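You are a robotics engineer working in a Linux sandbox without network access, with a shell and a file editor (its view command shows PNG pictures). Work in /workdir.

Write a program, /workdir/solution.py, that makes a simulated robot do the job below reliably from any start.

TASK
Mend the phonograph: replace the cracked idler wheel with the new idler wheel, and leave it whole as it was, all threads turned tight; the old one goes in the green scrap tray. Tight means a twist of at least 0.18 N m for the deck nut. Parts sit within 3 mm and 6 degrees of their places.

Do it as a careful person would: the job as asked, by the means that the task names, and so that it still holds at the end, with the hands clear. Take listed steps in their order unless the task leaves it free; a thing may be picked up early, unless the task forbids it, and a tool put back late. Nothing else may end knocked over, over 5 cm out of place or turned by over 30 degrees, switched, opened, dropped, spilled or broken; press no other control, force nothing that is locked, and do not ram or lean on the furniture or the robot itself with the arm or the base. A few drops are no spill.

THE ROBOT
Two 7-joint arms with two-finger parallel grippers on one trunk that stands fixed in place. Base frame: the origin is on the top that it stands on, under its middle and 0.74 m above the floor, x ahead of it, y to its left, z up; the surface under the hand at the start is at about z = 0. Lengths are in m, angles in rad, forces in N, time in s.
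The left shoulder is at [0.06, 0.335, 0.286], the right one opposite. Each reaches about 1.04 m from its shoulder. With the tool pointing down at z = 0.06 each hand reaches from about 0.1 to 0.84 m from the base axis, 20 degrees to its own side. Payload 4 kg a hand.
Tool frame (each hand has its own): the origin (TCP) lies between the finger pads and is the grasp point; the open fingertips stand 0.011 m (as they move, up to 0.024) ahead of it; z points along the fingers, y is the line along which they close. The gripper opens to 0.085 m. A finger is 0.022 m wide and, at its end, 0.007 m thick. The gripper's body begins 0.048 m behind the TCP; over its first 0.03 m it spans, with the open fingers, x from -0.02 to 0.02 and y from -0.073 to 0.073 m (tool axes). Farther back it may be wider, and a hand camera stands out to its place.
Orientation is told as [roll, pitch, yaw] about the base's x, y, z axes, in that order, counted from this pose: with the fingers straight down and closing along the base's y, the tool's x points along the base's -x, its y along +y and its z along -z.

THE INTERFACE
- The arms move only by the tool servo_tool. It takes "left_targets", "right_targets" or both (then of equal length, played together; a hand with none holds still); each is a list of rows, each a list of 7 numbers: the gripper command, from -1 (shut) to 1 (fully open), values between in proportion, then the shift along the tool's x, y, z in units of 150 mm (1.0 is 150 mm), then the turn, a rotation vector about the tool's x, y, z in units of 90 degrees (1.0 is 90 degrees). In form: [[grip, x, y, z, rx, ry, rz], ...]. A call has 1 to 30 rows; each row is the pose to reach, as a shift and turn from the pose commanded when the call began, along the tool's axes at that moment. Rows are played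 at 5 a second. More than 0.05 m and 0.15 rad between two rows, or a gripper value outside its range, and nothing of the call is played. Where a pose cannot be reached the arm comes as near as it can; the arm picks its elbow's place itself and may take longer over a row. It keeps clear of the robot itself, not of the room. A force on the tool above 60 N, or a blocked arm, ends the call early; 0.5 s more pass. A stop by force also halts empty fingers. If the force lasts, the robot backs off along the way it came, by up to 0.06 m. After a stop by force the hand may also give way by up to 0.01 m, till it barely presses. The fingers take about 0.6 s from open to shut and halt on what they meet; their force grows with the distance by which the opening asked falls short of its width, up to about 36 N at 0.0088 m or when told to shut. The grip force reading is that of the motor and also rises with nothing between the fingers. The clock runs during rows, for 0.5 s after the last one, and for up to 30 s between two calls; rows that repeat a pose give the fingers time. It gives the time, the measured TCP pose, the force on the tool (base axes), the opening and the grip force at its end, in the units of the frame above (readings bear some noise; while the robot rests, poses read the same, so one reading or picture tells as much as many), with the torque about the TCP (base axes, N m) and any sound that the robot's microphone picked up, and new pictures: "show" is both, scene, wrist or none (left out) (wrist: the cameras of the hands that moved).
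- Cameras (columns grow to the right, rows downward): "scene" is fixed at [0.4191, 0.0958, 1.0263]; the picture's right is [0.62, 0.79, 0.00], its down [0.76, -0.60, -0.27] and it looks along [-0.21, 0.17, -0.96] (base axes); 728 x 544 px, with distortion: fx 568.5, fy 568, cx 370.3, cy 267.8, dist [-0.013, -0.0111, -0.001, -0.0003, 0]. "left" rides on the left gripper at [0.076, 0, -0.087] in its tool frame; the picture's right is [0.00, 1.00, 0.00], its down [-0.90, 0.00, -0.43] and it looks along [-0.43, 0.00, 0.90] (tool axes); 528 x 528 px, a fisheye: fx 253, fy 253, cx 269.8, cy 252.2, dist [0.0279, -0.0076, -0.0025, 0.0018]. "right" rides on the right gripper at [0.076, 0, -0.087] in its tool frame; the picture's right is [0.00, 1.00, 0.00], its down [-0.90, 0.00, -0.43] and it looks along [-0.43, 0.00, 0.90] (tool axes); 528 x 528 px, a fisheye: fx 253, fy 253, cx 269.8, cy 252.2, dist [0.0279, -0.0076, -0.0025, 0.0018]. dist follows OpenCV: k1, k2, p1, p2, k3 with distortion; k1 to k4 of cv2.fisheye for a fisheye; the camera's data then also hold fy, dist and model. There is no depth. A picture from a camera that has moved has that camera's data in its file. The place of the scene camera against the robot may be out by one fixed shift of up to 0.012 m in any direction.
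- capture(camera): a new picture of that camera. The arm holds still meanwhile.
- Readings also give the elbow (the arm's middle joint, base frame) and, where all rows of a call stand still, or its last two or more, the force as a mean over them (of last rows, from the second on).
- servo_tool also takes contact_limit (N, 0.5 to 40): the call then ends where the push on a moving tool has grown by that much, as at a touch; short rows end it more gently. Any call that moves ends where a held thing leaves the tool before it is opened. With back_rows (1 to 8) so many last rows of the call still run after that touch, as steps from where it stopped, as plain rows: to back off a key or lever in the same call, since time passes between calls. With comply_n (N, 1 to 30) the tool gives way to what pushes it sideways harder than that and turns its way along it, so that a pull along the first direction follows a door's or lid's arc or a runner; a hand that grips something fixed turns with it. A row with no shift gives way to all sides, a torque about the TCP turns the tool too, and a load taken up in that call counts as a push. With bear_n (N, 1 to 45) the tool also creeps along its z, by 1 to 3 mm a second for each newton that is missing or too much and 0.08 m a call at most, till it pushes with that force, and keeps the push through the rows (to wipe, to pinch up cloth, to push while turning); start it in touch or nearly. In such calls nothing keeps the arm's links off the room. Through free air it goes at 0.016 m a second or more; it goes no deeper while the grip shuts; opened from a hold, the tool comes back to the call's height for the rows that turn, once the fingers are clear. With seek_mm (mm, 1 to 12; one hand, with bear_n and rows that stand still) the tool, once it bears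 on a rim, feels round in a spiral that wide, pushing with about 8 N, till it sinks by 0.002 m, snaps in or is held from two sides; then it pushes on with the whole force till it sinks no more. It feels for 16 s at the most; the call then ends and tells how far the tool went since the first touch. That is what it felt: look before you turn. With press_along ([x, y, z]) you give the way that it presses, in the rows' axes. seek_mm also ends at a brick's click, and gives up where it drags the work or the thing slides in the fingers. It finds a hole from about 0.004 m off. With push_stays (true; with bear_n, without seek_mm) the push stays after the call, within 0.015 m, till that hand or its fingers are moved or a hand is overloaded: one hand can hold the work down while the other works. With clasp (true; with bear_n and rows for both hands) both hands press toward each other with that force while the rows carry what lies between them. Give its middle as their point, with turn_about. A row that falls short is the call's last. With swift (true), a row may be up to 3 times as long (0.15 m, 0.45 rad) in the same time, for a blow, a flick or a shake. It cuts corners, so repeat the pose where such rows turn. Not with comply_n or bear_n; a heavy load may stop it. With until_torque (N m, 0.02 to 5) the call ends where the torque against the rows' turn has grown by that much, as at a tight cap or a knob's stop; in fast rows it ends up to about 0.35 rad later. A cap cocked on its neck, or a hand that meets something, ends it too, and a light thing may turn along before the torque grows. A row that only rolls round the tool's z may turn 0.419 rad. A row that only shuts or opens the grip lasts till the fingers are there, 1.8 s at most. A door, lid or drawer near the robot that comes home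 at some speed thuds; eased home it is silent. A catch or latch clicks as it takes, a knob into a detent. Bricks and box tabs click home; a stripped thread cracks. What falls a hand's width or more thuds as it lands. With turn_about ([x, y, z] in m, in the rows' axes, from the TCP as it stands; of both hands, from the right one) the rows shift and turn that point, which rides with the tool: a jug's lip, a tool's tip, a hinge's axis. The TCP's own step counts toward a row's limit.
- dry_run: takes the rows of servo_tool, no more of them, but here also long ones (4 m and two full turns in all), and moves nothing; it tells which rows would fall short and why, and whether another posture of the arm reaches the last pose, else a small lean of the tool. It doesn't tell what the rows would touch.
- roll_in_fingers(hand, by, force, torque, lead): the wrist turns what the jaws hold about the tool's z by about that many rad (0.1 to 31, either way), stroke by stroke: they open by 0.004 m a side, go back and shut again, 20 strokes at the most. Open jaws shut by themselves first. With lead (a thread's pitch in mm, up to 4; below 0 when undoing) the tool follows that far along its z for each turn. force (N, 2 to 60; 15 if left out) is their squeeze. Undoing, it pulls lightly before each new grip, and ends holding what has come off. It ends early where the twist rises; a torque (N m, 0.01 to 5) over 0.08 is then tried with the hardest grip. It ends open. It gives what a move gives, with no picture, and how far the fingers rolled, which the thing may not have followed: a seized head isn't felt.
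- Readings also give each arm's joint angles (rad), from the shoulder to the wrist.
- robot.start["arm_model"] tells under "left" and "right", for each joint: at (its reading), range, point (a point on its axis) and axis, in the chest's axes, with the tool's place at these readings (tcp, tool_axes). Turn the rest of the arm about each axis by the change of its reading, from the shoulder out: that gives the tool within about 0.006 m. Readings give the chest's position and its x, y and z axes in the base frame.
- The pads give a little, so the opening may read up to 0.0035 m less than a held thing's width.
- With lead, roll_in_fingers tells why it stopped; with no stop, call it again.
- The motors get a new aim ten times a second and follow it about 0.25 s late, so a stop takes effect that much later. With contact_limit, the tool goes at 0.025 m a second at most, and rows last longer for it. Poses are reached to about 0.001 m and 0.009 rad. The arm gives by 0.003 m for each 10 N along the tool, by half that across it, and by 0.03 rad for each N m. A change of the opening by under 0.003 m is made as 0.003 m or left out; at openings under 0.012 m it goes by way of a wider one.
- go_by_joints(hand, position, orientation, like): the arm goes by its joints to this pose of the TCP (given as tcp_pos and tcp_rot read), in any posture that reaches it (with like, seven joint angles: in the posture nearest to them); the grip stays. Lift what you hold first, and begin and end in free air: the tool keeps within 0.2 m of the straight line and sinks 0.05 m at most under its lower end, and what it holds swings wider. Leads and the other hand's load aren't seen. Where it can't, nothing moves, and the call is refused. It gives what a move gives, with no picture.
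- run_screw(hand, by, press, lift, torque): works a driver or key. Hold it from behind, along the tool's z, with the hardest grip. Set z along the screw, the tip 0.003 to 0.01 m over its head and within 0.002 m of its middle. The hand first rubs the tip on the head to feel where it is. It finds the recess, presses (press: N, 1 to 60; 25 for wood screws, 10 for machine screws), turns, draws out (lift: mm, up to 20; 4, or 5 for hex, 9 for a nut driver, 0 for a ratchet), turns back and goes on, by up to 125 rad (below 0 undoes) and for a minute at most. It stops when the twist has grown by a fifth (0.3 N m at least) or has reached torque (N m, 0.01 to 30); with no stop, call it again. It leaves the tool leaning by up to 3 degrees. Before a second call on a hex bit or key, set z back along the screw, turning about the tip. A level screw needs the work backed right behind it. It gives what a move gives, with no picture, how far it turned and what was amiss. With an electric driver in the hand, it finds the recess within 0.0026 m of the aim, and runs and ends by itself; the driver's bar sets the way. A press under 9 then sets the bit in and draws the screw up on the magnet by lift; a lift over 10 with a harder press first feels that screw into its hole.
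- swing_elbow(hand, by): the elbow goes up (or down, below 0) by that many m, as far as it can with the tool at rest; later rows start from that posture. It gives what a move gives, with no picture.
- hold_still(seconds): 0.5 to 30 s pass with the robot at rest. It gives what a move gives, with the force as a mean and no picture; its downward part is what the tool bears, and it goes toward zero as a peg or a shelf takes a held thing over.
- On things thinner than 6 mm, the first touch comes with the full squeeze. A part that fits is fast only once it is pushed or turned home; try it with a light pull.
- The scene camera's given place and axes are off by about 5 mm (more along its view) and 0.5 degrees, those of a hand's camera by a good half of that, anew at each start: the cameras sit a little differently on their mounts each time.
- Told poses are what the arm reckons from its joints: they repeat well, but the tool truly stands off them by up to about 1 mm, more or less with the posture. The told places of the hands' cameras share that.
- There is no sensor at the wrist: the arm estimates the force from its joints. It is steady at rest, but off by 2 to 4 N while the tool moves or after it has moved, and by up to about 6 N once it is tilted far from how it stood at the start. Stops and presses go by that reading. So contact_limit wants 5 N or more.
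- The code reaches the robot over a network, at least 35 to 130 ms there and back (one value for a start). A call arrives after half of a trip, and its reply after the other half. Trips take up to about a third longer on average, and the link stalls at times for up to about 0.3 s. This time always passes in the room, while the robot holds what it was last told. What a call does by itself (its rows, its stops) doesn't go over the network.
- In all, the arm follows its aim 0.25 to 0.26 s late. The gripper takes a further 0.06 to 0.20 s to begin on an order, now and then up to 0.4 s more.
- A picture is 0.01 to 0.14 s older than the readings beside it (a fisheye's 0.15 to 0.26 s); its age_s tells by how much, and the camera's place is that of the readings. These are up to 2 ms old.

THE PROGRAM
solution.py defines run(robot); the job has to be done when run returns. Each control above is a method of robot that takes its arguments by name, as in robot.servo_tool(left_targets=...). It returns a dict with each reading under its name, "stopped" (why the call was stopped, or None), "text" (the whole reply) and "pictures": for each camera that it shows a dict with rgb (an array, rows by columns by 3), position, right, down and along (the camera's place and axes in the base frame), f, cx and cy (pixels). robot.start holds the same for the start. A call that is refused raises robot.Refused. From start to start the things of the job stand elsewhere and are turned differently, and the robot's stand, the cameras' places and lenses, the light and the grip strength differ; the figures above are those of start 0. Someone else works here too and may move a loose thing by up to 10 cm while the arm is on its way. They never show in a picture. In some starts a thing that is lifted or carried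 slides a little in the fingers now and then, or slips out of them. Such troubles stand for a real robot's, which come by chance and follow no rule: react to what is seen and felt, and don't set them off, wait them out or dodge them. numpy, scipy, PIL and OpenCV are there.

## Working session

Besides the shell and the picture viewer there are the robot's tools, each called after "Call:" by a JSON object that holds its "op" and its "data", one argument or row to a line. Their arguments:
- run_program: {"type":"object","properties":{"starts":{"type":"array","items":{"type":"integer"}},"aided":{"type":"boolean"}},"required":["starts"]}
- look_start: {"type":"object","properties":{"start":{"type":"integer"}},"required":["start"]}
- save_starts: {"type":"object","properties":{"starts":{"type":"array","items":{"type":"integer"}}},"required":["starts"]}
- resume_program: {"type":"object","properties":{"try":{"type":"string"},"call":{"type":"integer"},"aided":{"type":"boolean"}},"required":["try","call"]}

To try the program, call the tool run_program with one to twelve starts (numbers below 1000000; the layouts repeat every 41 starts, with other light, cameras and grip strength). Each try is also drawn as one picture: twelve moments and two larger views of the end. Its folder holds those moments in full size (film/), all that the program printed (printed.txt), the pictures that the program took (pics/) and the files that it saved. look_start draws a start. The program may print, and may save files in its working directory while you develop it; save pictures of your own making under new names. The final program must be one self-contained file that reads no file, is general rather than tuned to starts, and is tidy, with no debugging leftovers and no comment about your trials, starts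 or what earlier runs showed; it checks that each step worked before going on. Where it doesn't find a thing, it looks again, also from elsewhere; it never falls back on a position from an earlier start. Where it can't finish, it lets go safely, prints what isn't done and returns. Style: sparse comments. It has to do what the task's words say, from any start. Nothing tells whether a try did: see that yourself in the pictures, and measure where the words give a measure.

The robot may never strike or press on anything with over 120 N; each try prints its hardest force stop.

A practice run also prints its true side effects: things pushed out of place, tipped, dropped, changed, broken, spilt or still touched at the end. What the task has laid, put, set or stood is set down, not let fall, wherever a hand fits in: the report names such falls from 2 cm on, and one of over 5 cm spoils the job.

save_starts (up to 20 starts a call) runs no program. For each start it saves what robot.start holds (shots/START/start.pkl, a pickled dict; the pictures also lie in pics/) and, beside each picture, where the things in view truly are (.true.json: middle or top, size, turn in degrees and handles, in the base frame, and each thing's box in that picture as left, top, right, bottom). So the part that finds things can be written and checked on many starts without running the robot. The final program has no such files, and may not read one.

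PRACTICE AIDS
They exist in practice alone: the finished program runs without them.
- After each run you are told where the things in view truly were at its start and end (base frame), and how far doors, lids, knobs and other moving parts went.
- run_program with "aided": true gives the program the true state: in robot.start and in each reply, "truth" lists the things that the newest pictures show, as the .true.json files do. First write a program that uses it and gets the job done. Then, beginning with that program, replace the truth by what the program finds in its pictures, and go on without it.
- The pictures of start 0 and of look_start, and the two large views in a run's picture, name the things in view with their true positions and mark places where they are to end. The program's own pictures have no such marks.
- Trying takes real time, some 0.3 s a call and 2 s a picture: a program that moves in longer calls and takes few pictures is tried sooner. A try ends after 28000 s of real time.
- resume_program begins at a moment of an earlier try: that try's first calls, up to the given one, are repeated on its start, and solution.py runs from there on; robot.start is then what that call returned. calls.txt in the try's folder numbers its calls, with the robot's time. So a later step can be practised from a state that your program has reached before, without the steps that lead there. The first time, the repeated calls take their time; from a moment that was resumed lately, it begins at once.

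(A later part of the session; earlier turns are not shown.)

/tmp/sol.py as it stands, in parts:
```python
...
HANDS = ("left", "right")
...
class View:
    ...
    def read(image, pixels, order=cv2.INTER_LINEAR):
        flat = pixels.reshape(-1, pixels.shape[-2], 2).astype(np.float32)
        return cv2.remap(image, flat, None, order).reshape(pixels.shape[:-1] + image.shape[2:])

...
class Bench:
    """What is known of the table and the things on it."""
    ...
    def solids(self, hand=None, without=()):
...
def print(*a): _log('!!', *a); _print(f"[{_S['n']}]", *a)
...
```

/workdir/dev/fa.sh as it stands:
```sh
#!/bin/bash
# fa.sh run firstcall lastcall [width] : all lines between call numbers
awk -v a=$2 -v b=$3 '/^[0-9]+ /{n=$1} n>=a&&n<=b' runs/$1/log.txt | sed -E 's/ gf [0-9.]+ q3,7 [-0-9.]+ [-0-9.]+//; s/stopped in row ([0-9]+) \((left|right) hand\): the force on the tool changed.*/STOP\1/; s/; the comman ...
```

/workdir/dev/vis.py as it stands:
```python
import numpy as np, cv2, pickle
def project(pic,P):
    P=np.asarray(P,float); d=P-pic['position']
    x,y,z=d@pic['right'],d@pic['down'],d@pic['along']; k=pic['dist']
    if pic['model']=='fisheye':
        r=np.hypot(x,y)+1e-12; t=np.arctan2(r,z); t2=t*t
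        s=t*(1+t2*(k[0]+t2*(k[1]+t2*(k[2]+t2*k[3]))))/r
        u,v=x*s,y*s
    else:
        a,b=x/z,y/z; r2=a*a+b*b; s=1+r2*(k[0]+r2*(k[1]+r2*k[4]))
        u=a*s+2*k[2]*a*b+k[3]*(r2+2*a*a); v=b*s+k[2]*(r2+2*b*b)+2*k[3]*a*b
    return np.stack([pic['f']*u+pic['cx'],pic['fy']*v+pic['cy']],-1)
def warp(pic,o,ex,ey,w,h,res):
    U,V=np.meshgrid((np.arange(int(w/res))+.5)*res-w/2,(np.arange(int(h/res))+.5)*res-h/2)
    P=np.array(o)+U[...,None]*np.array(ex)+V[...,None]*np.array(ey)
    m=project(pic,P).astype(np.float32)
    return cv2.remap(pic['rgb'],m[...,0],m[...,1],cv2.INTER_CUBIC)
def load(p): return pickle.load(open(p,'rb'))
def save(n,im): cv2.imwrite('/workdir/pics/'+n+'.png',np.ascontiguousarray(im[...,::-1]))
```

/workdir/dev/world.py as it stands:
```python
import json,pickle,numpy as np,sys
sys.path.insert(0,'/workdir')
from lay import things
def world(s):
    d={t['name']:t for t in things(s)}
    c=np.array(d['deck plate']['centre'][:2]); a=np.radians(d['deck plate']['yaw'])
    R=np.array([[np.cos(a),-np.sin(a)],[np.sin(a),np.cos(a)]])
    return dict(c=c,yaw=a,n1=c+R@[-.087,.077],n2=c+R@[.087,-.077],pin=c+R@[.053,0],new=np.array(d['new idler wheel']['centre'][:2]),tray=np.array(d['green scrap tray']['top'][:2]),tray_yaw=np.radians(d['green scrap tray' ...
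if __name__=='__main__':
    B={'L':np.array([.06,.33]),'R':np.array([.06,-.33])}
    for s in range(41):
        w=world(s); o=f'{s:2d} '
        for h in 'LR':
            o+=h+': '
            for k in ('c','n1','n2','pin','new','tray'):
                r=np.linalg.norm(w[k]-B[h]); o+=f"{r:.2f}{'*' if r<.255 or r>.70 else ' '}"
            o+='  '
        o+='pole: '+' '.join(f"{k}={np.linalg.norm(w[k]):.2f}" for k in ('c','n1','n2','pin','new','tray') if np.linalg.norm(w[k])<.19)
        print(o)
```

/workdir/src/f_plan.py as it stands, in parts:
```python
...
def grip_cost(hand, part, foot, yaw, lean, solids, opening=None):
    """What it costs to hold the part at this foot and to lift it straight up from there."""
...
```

```bash
cd /workdir; cat >> dev/lib.py <<'E'
def rbench(run,n=None):
    fs=sorted(glob.glob(f'/workdir/runs/{run}/v*.pkl')); f=[p for p in fs if n is None or int(p[-7:-4])<=n][-1]
    st=pickle.load(open(f,'rb'))['state']; b=Bench(); b.case,b.tray,b.leaflet=st['case'],st['tray'],st['leaflet']
    b.map_centre,b.room,b.doubt,b.bins,_=pickle.load(open(f'/workdir/runs/{run}/map.pkl','rb'))
    for k,(s,p,u) in st['parts'].items(): b.parts[k].seated,b.parts[k].pose,b.parts[k].undone=s,p,u
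    return b
E
grep -E "PLAN new|!!" runs/018_start1/log.txt runs/020_start1/log.txt | cut -c1-150; dev/fa.sh 020_start1 193 212 170; grep -h "stopped" runs/020_start34/log.txt | head -3 | cut -c150-400
```

```text
runs/018_start1/log.txt:## PLAN new wheel seat -> table left lean -24 turn 210 [ 0.2  -0.09  0.   -9.05]
runs/018_start1/log.txt:## PLAN new wheel seat -> seat left lean 0 turn 255 [ 0.33 -0.21  0.03  4.2 ]
runs/018_start1/log.txt:!! Trying again: the adaptor ring does not go onto its pin.
runs/020_start1/log.txt:## PLAN new wheel seat -> seat left lean -8 turn 202 [ 0.33 -0.21  0.03  4.98]
runs/020_start1/log.txt:!! Trying again: the left hand finds no way.
runs/020_start1/log.txt:## PLAN new wheel seat -> table left lean 24 turn 38 [ 0.15 -0.18  0.   -4.68]
runs/020_start1/log.txt:!! Trying again: the left hand finds no way.
runs/020_start1/log.txt:## PLAN new wheel seat -> table left lean -30 turn 218 [ 0.2  -0.09  0.   -9.44]
runs/020_start1/log.txt:!! Trying again: the left hand finds no way.
runs/020_start1/log.txt:## PLAN new wheel seat -> table left lean -30 turn 218 [ 0.2  -0.12  0.   -9.71]
runs/020_start1/log.txt:!! Trying again: the left hand finds no way.
runs/020_start1/log.txt:## PLAN new wheel seat -> table left lean -30 turn 218 [ 0.2  -0.09  0.   -9.94]
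runs/020_start1/log.txt:!! Trying again: the left hand finds no way.
runs/020_start1/log.txt:## PLAN new wheel seat -> table left lean -30 turn 218 [ 0.21 -0.1   0.   -9.67]
runs/020_start1/log.txt:!! Trying again: the left hand finds no way.
runs/020_start1/log.txt:## PLAN new wheel seat -> table left lean -30 turn 218 [  0.15  -0.18   0.   -10.32]
runs/020_start1/log.txt:!! Trying again: the left hand finds no way.
runs/020_start1/log.txt:## PLAN new wheel seat -> table left lean -30 turn 218 [  0.2   -0.12   0.   -10.21]
runs/020_start1/log.txt:!! Trying again: the left hand finds no way.
runs/020_start1/log.txt:## PLAN new wheel seat -> table left lean -30 turn 218 [  0.21  -0.1    0.   -10.17]
runs/020_start1/log.txt:!! Trying again: the left hand finds no way.
runs/020_start1/log.txt:## PLAN new wheel seat -> table left lean -30 turn 218 [  0.18  -0.15   0.   -10.  ]
runs/020_start1/log.txt:!! Trying again: the left hand finds no way.
runs/020_start1/log.txt:!! Stopped: the new wheel could not be brought to the seat. Not done: new wheel to the seat, keeper cap to the seat, deck plat
193 434.8 set_down/check_tray/sight_part/look
   fit old wheel moved [ 0.1 -0.4  0. ] 0.0 sup 1.0 est-true [-0.1 -0.7  0. ] yaw 0.0 tilt 0
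## DONE old wheel tray 434.8
## PLAN new wheel seat -> seat left lean -8 turn 202 [ 0.33 -0.21  0.03  4.98]
194 437.4 take/go/raise_elbow l 0 [0.0777,-0.1067,0.0948] [0.002,0.0,1.49] F [1.1,0.2,1.0] Tz -0.11 w 0.0297 
!! Trying again: the left hand finds no way.
195 438.8 recover/grip l 1 [0.0778,-0.1067,0.0947] [0.002,0.0,1.49] F [1.0,0.1,1.1] Tz -0.09 w 0.0416 
196 440.0 recover/shift l 3 [0.0779,-0.1065,0.1196] [0.002,0.0,1.49] F [-0.1,0.9,0.0] Tz -0.14 w 0.0416 
## PLAN new wheel seat -> table left lean 24 turn 38 [ 0.15 -0.18  0.   -4.68]
!! Trying again: the left hand finds no way.
197 442.0 recover/grip l 1 [0.0777,-0.1065,0.1191] [0.002,0.0,1.49] F [-0.2,0.9,0.0] Tz -0.14 w 0.0535 
198 443.1 recover/shift l 3 [0.0778,-0.1062,0.1445] [0.002,0.0,1.49] F [0.8,-0.8,0.9] Tz 0.04 w 0.0535 
## PLAN new wheel seat -> table left lean -30 turn 218 [ 0.2  -0.09  0.   -9.44]
199 450.7 take/go l 30 [0.1729,-0.3708,0.0858] [0.002,-0.522,-2.485] F [3.0,0.2,1.1] Tz -0.25 w 0.0297 
200 451.4 take/go l 1 [0.1727,-0.3708,0.0862] [0.002,-0.522,-2.485] F [3.0,0.3,1.1] Tz -0.25 w 0.0297 
201 451.4 take/sight_part/look
   fit new wheel moved [3.2 2.9 0. ] 0.0 sup 0.95 est-true [ 0.2 -1.1  0. ] yaw 131.0 tilt 0
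202 453.1 take/seize/settle l 5 [0.1757,-0.3675,0.0486] [0.002,-0.522,-2.484] F [2.7,0.9,1.1] Tz -0.11 w 0.0297 
203 454.0 take/seize/settle l 2 [0.1757,-0.3685,0.0485] [0.002,-0.522,-2.485] F [3.7,1.8,0.8] Tz -0.1 w 0.0297 
204 455.0 take/seize/settle l 2 [0.1758,-0.3684,0.0486] [0.002,-0.522,-2.485] F [3.6,1.8,0.6] Tz -0.09 w 0.0297 
205 455.9 take/seize/settle l 2 [0.1748,-0.3674,0.0488] [0.002,-0.522,-2.485] F [3.0,1.4,2.2] Tz -0.18 w 0.0297 
206 456.9 take/seize/settle l 2 [0.1758,-0.3686,0.0487] [0.002,-0.522,-2.485] F [1.3,1.3,1.5] Tz -0.11 w 0.0297 
207 458.2 take/seize/shift l 4 [0.1753,-0.3678,0.0362] [0.0,-0.522,-2.484] F [2.3,1.1,1.9] Tz -0.14 w 0.0297 
208 459.2 take/grip l 1 [0.1754,-0.3675,0.0372] [0.0,-0.522,-2.484] F [3.3,1.8,1.5] Tz -0.08 w 0.0155 
209 460.2 take/lift/shift l 2 [0.1749,-0.3688,0.0425] [0.002,-0.522,-2.485] F [3.5,0.9,-0.4] Tz -0.18 w 0.0155 
!! Trying again: the left hand finds no way.
210 462.6 recover/grip l 1 [0.175,-0.3687,0.0424] [0.0,-0.522,-2.485] F [3.5,0.8,0.0] Tz -0.18 w 0.0277 
211 463.8 recover/shift l 3 [0.1758,-0.3684,0.0681] [0.002,-0.522,-2.485] F [0.9,0.1,0.2] Tz -0.19 w 0.0277 
212 469.1 recover/search/views_of/go l 23 [0.2504,-0.2914,0.1791] [0.0,-0.003,1.869] F [0.2,-1.8,0.0] Tz 0.01 w 0.0851 
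opped in row 4 (right hand): the arm was blocked; the commanded pose is now the measured one
stopped in row 4 (right hand): the arm was blocked; the commanded pose is now the measured one
topped in row 4 (right hand): the arm was blocked; the commanded pose is now the measured one
```

View /workdir/runs/020_start21/film.png

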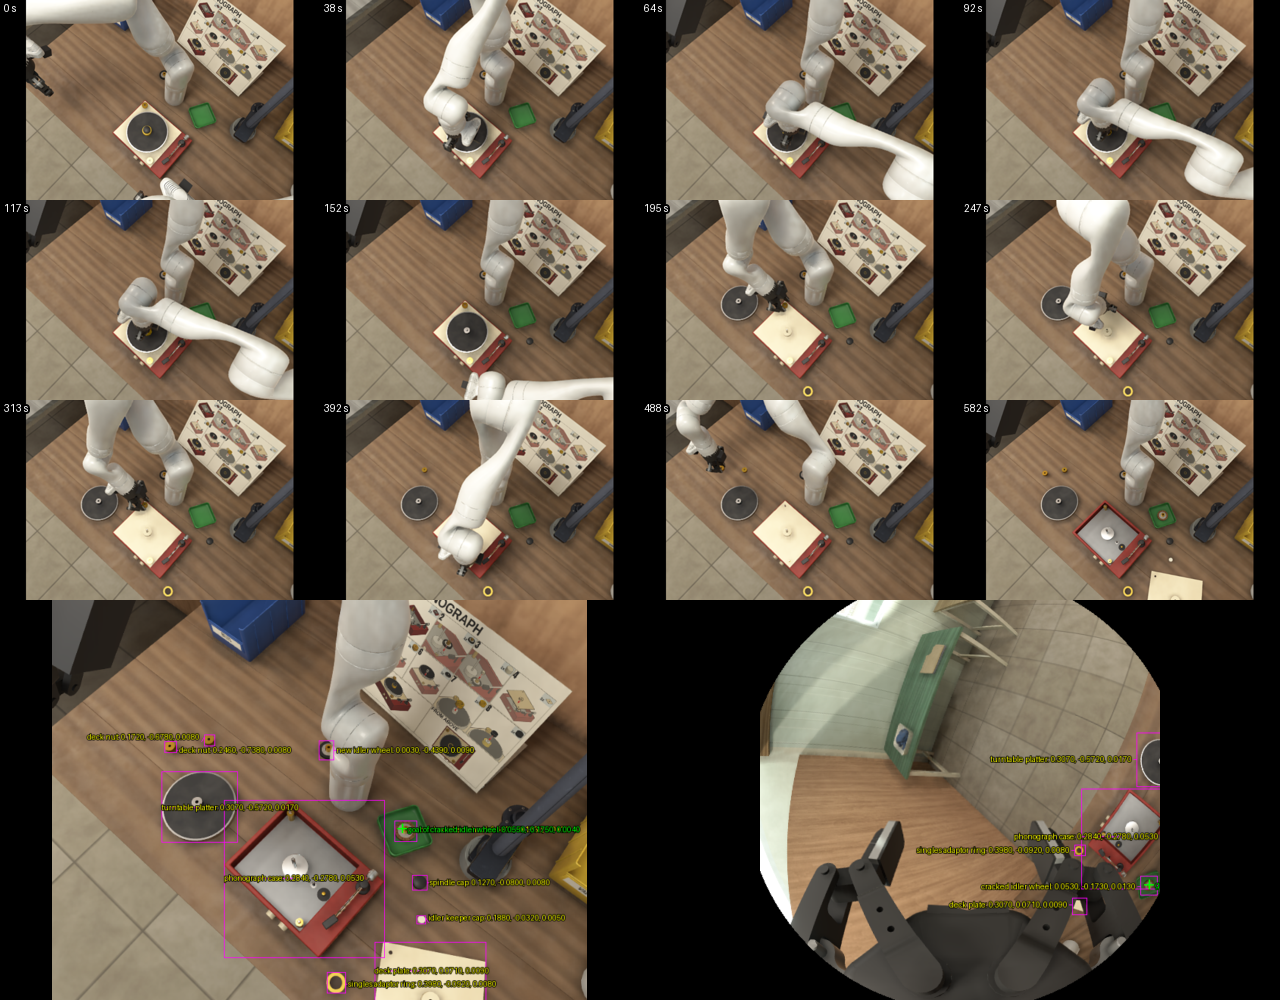

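```bash
cd /workdir; cat > /tmp/t.py <<'E'
exec(open('dev/lib.py').read())
for run,n in (('020_start1',201),('020_start21',None),('020_start34',545)):
    b=rbench(run,n); p=b.parts['new wheel']; print(run,p.pose,b.leaflet)
    for h in HANDS:
        L=np.radians(np.arange(-54,55,6)); Y=np.radians(np.arange(0,360,5))
        lean,yaw=np.meshgrid(L,Y,indexing='ij')
        c=grip_cost(h,p,p.pose,yaw,lean,b.solids(h,[p]))
        for l,row in zip(L,c):
            if np.isfinite(row).any(): print(h,round(np.degrees(l)),' '.join(f'{np.degrees(y):.0f}:{v:.1f}' for y,v in zip(Y,row) if np.isfinite(v)))
E
python /tmp/t.py; grep -n "PLAN new" runs/020_start34/log.txt
```

```text
020_start1 [ 0.17 -0.37  0.    0.  ] None
left -36 200:1.9
left -30 200:0.9 205:0.9 210:1.3 215:1.6 220:1.7 225:1.8
left -24 200:1.0 205:0.9 210:1.0 215:1.4 220:2.0
left -18 200:1.4 205:1.5 210:1.8
left -12 200:2.1 205:2.4
left 24 35:1.6 40:1.8
left 30 20:1.9 25:1.4 30:1.2 35:1.0 40:1.3 45:1.7
left 36 20:0.9 25:0.6 30:0.5 35:0.6 40:1.0 45:1.4 50:1.9
left 42 20:1.9 25:1.7 30:1.6 35:1.5 40:2.3
left 48 20:2.6 35:2.8
left 54 20:3.0
right -54 65:1.9 70:1.7 75:1.5 80:1.4 85:1.4 90:1.4 95:1.4 100:1.4 105:1.4 110:1.4 115:1.4 120:1.4 125:1.4 130:1.4 135:1.4 140:1.4 145:1.4 150:1.4 155:1.4 160:1.4 165:1.4 170:1.4 175:1.4 180:1.4
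right -48 70:1.5 75:0.8 80:0.6 85:0.4 90:0.2 95:0.1 100:0.0 105:0.0 110:0.0 115:0.0 120:0.0 125:0.0 130:0.0 135:0.0 140:0.0 145:0.0 150:0.0 155:0.0 160:0.0 165:0.0 170:0.0 175:0.0 180:0.0 185:0.2 190:0.5
right -42 85:0.8 90:0.7 95:0.6 100:0.4 105:0.3 110:0.2 115:0.1 120:0.0 125:0.0 130:0.0 135:0.0 140:0.0 145:0.0 150:0.0 155:0.0 160:0.0 165:0.0 170:0.0 175:0.0 180:0.0 185:0.0 190:0.3 195:1.3
right -36 100:0.9 105:0.8 110:0.7 115:0.6 120:0.5 125:0.4 130:0.4 135:0.3 140:0.3 145:0.3 150:0.2 155:0.2 160:0.2 165:0.2 170:0.2 175:0.3 180:0.3 185:0.4 190:0.4 195:1.1 200:2.0
right -30 125:1.0 130:0.9 135:0.9 140:0.8 145:0.8 150:0.8 155:0.8 160:0.8 165:0.8 170:0.8 175:0.8 180:0.9 185:0.9 190:1.0
020_start21 [ 0.   -0.44  0.    0.  ] [-0.12 -0.24  0.    2.16]
020_start34 [0.02 0.5  0.   0.  ] [ 0.54  0.27  0.   -1.61]
left -54 180:2.0 185:1.7 190:1.4 195:1.4 200:1.4 205:1.4 210:1.4 215:1.4 220:1.4 225:1.4 230:1.4 235:1.4 240:1.4 245:1.4 250:1.4 255:1.4 260:1.4 265:1.4 270:1.4 275:1.4 280:1.4 285:1.4 290:1.4 295:1.4 300:1.4 305:1.4 310:1.4 315:1.4 320:1.4 325:1.4 330:1.4 335:1.4
left -48 185:0.9 190:0.6 195:0.4 200:0.1 205:0.0 210:0.0 215:0.0 220:0.0 225:0.0 230:0.0 235:0.0 240:0.0 245:0.0 250:0.0 255:0.0 260:0.0 265:0.0 270:0.0 275:0.0 280:0.0 285:0.0 290:0.0 295:0.0 300:0.0 305:0.0 310:0.0 315:0.0 320:0.0 325:0.0 330:0.0 335:0.0 340:0.0
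left -42 190:1.0 195:0.7 200:0.5 205:0.3 210:0.1 215:0.0 220:0.0 225:0.0 230:0.0 235:0.0 240:0.0 245:0.0 250:0.0 255:0.0 260:0.0 265:0.0 270:0.0 275:0.0 280:0.0 285:0.0 290:0.0 295:0.0 300:0.0 305:0.0 310:0.0 315:0.0 320:0.0 325:0.0 330:0.0 335:0.0 340:0.0
left -36 200:0.9 205:0.7 210:0.6 215:0.4 220:0.2 225:0.0 230:0.0 235:0.0 240:0.0 245:0.0 250:0.0 255:0.0 260:0.0 265:0.0 270:0.0 275:0.0 280:0.0 285:0.0 290:0.0 295:0.0 300:0.0 305:0.0 310:0.0 315:0.0 320:0.0 325:0.0 330:0.0 335:0.0 340:0.0 345:0.1
left -30 210:1.0 215:0.8 220:0.7 225:0.5 230:0.4 235:0.3 240:0.2 245:0.1 250:0.0 255:0.0 260:0.0 265:0.0 270:0.0 275:0.0 280:0.0 285:0.0 290:0.0 295:0.0 300:0.0 305:0.0 310:0.0 315:0.0 320:0.0 325:0.1 330:0.2 335:0.3 340:0.5 345:0.6 350:0.8
left -24 230:0.9 235:0.8 240:0.7 245:0.6 250:0.5 255:0.4 260:0.4 265:0.3 270:0.3 275:0.3 280:0.3 285:0.3 290:0.3 295:0.3 300:0.3 305:0.4 310:0.4 315:0.5 320:0.6 325:0.6 330:0.7 335:0.8 340:1.0
left -18 260:1.0 265:0.9 270:0.9 275:0.9 280:0.9 285:0.9 290:0.9 295:0.9 300:0.9 305:0.9 310:1.0
614:## PLAN new wheel seat -> table left lean -18 turn 278 [ -0.06   0.18   0.   -10.26]
632:## PLAN new wheel seat -> seat right lean 0 turn 158 [0.27 0.27 0.03 1.54]
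```

```bash
cd /workdir; grep -n "PLAN deck plate seat" runs/020_start27/log.txt; awk '/PLAN deck plate seat/{f=1} f' runs/020_start27/log.txt | sed -E 's/ gf [0-9.]+ q3,7 [-0-9.]+ [-0-9.]+//; s/stopped in row ([0-9]+) \((left|right) hand\): the force on the tool changed.*/STOP\1/; s/; the commanded pose.*//; s/, /,/g; s/fit\/thread_on\///; s/the (left|right) tool went since the first touch//; s/stopped in row 2 \((left|right) hand\)//' | cut -c1-190 | head -64
```

```text
338:## PLAN deck plate seat -> seat left lean 0 turn 195 [ 0.29 -0.11  0.06 -1.68]
## PLAN deck plate seat -> seat left lean 0 turn 195 [ 0.29 -0.11  0.06 -1.68]
283 585.7 preview/go l 7 [0.2852,-0.1082,0.1537] [-0.002,0.003,1.723] F [-0.5,-1.1,0.3] Tz 0.02 w 0.0851 
284 585.7 preview/look
   refine 1 moved [ 0.1 -0.4  0. ] 0.04 sup 0.96 
285 587.5 take/go/raise_elbow l 0 [0.2851,-0.1089,0.1539] [-0.002,0.003,1.723] F [0.3,0.5,0.7] Tz 0.07 w 0.0851 
286 591.6 take/go l 18 [0.2559,0.1449,0.0798] [0.002,-0.002,3.104] F [-0.2,-0.1,-0.5] Tz 0.22 w 0.0493 
287 591.6 take/sight_part/look
   fit deck plate moved [0.3 0.2 0. ] 0.12 sup 1.0 est-true [ 0.1 -0.2  0. ] yaw -0.7 tilt 0
288 593.1 take/seize/settle l 4 [0.2555,0.1451,0.0454] [0.0,-0.003,3.112] F [-0.8,0.3,0.3] Tz 0.15 w 0.0493 
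289 594.1 take/seize/settle l 2 [0.2555,0.1451,0.0456] [0.0,-0.002,3.112] F [-0.6,0.4,0.2] Tz 0.14 w 0.0493 
290 595.0 take/seize/settle l 2 [0.2555,0.1451,0.0456] [0.0,-0.002,3.112] F [-0.6,0.5,0.2] Tz 0.14 w 0.0493 
291 596.0 take/seize/settle l 2 [0.2549,0.1442,0.0444] [0.0,-0.002,3.112] F [-0.6,0.7,0.2] Tz 0.09 w 0.0493 
292 597.0 take/seize/settle l 2 [0.2554,0.1449,0.0456] [0.0,-0.002,3.112] F [-1.2,0.3,-0.2] Tz 0.11 w 0.0493 
293 598.3 take/seize/shift l 4 [0.2551,0.1451,0.0291] [0.0,-0.003,3.114] F [-0.2,0.2,0.8] Tz 0.17 w 0.0493 
294 600.0 take/grip l 1 [0.2551,0.145,0.0292] [0.0,-0.003,3.112] F [0.4,0.7,-0.3] Tz 0.18 w 0.0347 
295 601.0 take/lift/shift l 2 [0.2552,0.1449,0.0351] [0.0,-0.003,3.112] F [0.1,1.0,-2.0] Tz -0.02 w 0.0347 
296 605.4 fit/go l 19 [0.2841,-0.1088,0.1508] [0.002,0.002,1.719] F [-0.3,0.1,-1.8] Tz -0.13 w 0.0347 
297 605.4 fit/look
   fit deck plate moved [-2.5  1.4  0. ] -0.05 sup 0.69 est-true [-2.5  1.4  4.7] yaw -0.6 tilt 0
   held est-true [0.1 0.  4.7] yaw 96.0 tilt 0 toolx [ 0.15 -0.99]
298 606.4 settle l 2 [0.2842,-0.1091,0.1388] [0.0,0.002,1.719] F [-0.1,-0.9,-1.3] Tz 0.19 w 0.0347 
299 607.4 settle l 2 [0.2852,-0.1094,0.1383] [0.002,0.002,1.721] F [-0.1,-0.9,-1.5] Tz 0.17 w 0.0347 
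300 613.8 shift l 30 [0.2854,-0.1099,0.0885] [0.0,0.002,1.719] F [0.2,-0.5,-2.5] Tz 0.16 w 0.0347 STOP29
301 615.2 shift l 4 [0.2852,-0.1087,0.1031] [0.002,0.002,1.719] F [-0.2,0.1,-2.8] Tz -0.12 w 0.0347 
302 616.1 twirl l 2 [0.2853,-0.109,0.1037] [0.0,0.002,1.737] F [-0.5,0.0,-1.9] Tz -0.05 w 0.0347 
303 618.9 shift l 13 [0.2851,-0.1095,0.0882] [0.0,0.002,1.737] F [-0.3,0.0,-1.9] Tz 0.22 w 0.0347 STOP11
304 620.2 shift l 4 [0.2852,-0.1094,0.1033] [0.002,0.002,1.737] F [0.1,-0.4,-3.3] Tz -0.12 w 0.0347 
305 621.3 twirl l 2 [0.2851,-0.1091,0.1035] [0.002,0.0,1.712] F [0.2,0.3,-2.9] Tz 0.0 w 0.0347 
306 624.1 shift l 13 [0.2851,-0.1094,0.0883] [0.001,0.0,1.709] F [0.6,-0.4,-1.8] Tz 0.29 w 0.0347 STOP11
307 625.4 shift l 4 [0.2851,-0.1093,0.1037] [0.0,0.0,1.705] F [-0.6,-1.0,-2.3] Tz 0.08 w 0.0347 
308 626.5 twirl l 2 [0.2852,-0.1094,0.1041] [0.002,0.002,1.747] F [-0.5,-0.1,-1.4] Tz 0.09 w 0.0347 
309 627.7 shift l 14 [0.2856,-0.1094,0.1041] [0.002,0.0,1.754] F [-0.6,-0.4,-2.2] Tz 0.14 w 0.0347 STOP3
310 628.6 shift l 1 [0.2856,-0.11,0.1041] [0.002,0.0,1.747] F [0.8,-1.1,0.1] Tz -0.02 w 0.0347 
311 629.5 twirl l 2 [0.286,-0.1103,0.1039] [-0.002,0.0,1.695] F [0.7,-2.7,-2.5] Tz 0.18 w 0.0347 
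312 631.2 shift l 13 [0.2854,-0.1103,0.0999] [-0.009,0.004,1.698] F [0.2,-3.4,-3.1] Tz 0.38 w 0.0347 STOP6
313 632.0 shift l 1 [0.2851,-0.1101,0.1034] [-0.002,0.0,1.694] F [-0.8,-3.6,-3.3] Tz 0.21 w 0.0347 
314 633.0 twirl l 2 [0.2841,-0.109,0.1032] [0.0,0.0,1.74] F [-2.8,-2.4,-3.3] Tz -0.28 w 0.0347 
315 634.9 shift l 13 [0.2842,-0.1094,0.0975] [0.0,-0.002,1.747] F [-3.2,-0.7,-0.5] Tz 0.06 w 0.0347 STOP7
316 635.9 shift l 2 [0.2846,-0.1094,0.1021] [0.0,-0.004,1.747] F [-3.1,-0.5,-2.1] Tz -0.22 w 0.0347 
317 636.8 twirl l 2 [0.2859,-0.1101,0.1034] [-0.002,0.002,1.702] F [-2.0,-3.6,-3.2] Tz 0.44 w 0.0347 
318 639.5 shift l 13 [0.2853,-0.1089,0.088] [0.002,0.002,1.693] F [-0.2,-0.9,-0.4] Tz 0.42 w 0.0347 STOP11
319 642.6 shift l 13 [0.2848,-0.1091,0.1405] [0.002,0.002,1.684] F [-0.9,-0.1,-1.8] Tz -0.03 w 0.0347 
320 643.6 settle l 2 [0.285,-0.1094,0.1383] [-0.003,-0.007,1.716] F [-0.2,-0.4,-0.8] Tz 0.0 w 0.0347 
321 650.1 shift l 30 [0.2852,-0.1098,0.0882] [-0.003,-0.007,1.714] F [-0.1,-0.3,-1.4] Tz 0.12 w 0.0347 STOP30
322 651.5 shift l 4 [0.285,-0.1094,0.1038] [-0.004,-0.005,1.716] F [-0.6,-0.5,-2.7] Tz -0.1 w 0.0347 
323 652.4 twirl l 2 [0.285,-0.1094,0.1041] [-0.004,-0.005,1.738] F [-0.7,0.4,-1.3] Tz -0.1 w 0.0347 
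324 653.8 shift l 14 [0.2853,-0.1096,0.1041] [-0.004,-0.005,1.738] F [-0.7,-0.2,-3.1] Tz 0.02 w 0.0347 STOP4
325 654.5 shift l 1 [0.2849,-0.1091,0.104] [-0.006,-0.005,1.735] F [-0.4,-0.3,-1.6] Tz 0.03 w 0.0347 
326 655.5 twirl l 2 [0.2854,-0.1093,0.1029] [-0.003,-0.007,1.71] F [-1.4,0.0,-2.7] Tz 0.14 w 0.0347 
327 658.4 shift l 13 [0.2849,-0.1093,0.0885] [-0.004,-0.005,1.71] F [-0.5,-0.7,-2.5] Tz 0.13 w 0.0347 STOP12
328 659.7 shift l 4 [0.2854,-0.1093,0.1035] [-0.004,-0.005,1.71] F [-0.3,-0.7,-2.2] Tz -0.17 w 0.0347 
329 660.7 twirl l 2 [0.2857,-0.1099,0.1033] [-0.004,-0.002,1.738] F [1.1,-1.6,-1.3] Tz -0.16 w 0.0347 
330 662.5 shift l 13 [0.2853,-0.1088,0.0967] [-0.001,-0.009,1.739] F [1.2,0.4,-0.2] Tz 0.07 w 0.0347 STOP6
331 663.5 shift l 2 [0.2858,-0.1092,0.1038] [-0.005,-0.004,1.747] F [1.0,-0.9,-2.1] Tz -0.21 w 0.0347 
332 664.4 twirl l 2 [0.2851,-0.1083,0.1039] [-0.003,-0.005,1.712] F [0.0,-0.2,-2.2] Tz 0.04 w 0.0347 
333 667.2 shift l 13 [0.2851,-0.1092,0.0878] [-0.004,-0.005,1.698] F [0.3,-0.4,-1.3] Tz 0.39 w 0.0347 STOP11
334 668.6 shift l 4 [0.2852,-0.1092,0.1034] [-0.004,-0.005,1.697] F [-0.1,-0.3,-2.2] Tz -0.1 w 0.0347 
335 669.5 twirl l 2 [0.2854,-0.1094,0.1036] [-0.003,-0.005,1.768] F [0.0,-0.2,0.2] Tz 0.05 w 0.0347 
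336 670.9 shift l 13 [0.2854,-0.1095,0.1037] [-0.003,-0.005,1.768] F [-0.7,-0.4,-1.0] Tz 0.07 w 0.0347 STOP4
337 671.6 shift l 1 [0.2855,-0.1097,0.1036] [-0.003,-0.003,1.768] F [-0.5,-0.6,-0.4] Tz 0.05 w 0.0347 
338 672.7 twirl l 2 [0.2854,-0.109,0.1037] [-0.003,-0.003,1.682] F [0.0,-0.7,-1.0] Tz 0.12 w 0.0347 
339 674.1 shift l 13 [0.2853,-0.1096,0.1037] [-0.003,-0.003,1.682] F [-0.3,-0.6,-1.0] Tz 0.16 w 0.0347 STOP4
340 676.4 shift l 9 [0.2856,-0.1087,0.1399] [-0.003,-0.003,1.682] F [0.0,-0.7,-4.0] Tz 0.01 w 0.0347 
341 677.4 settle l 2 [0.2869,-0.1083,0.1385] [0.003,0.002,1.721] F [-0.1,-0.7,-3.6] Tz 0.03 w 0.0347 
```

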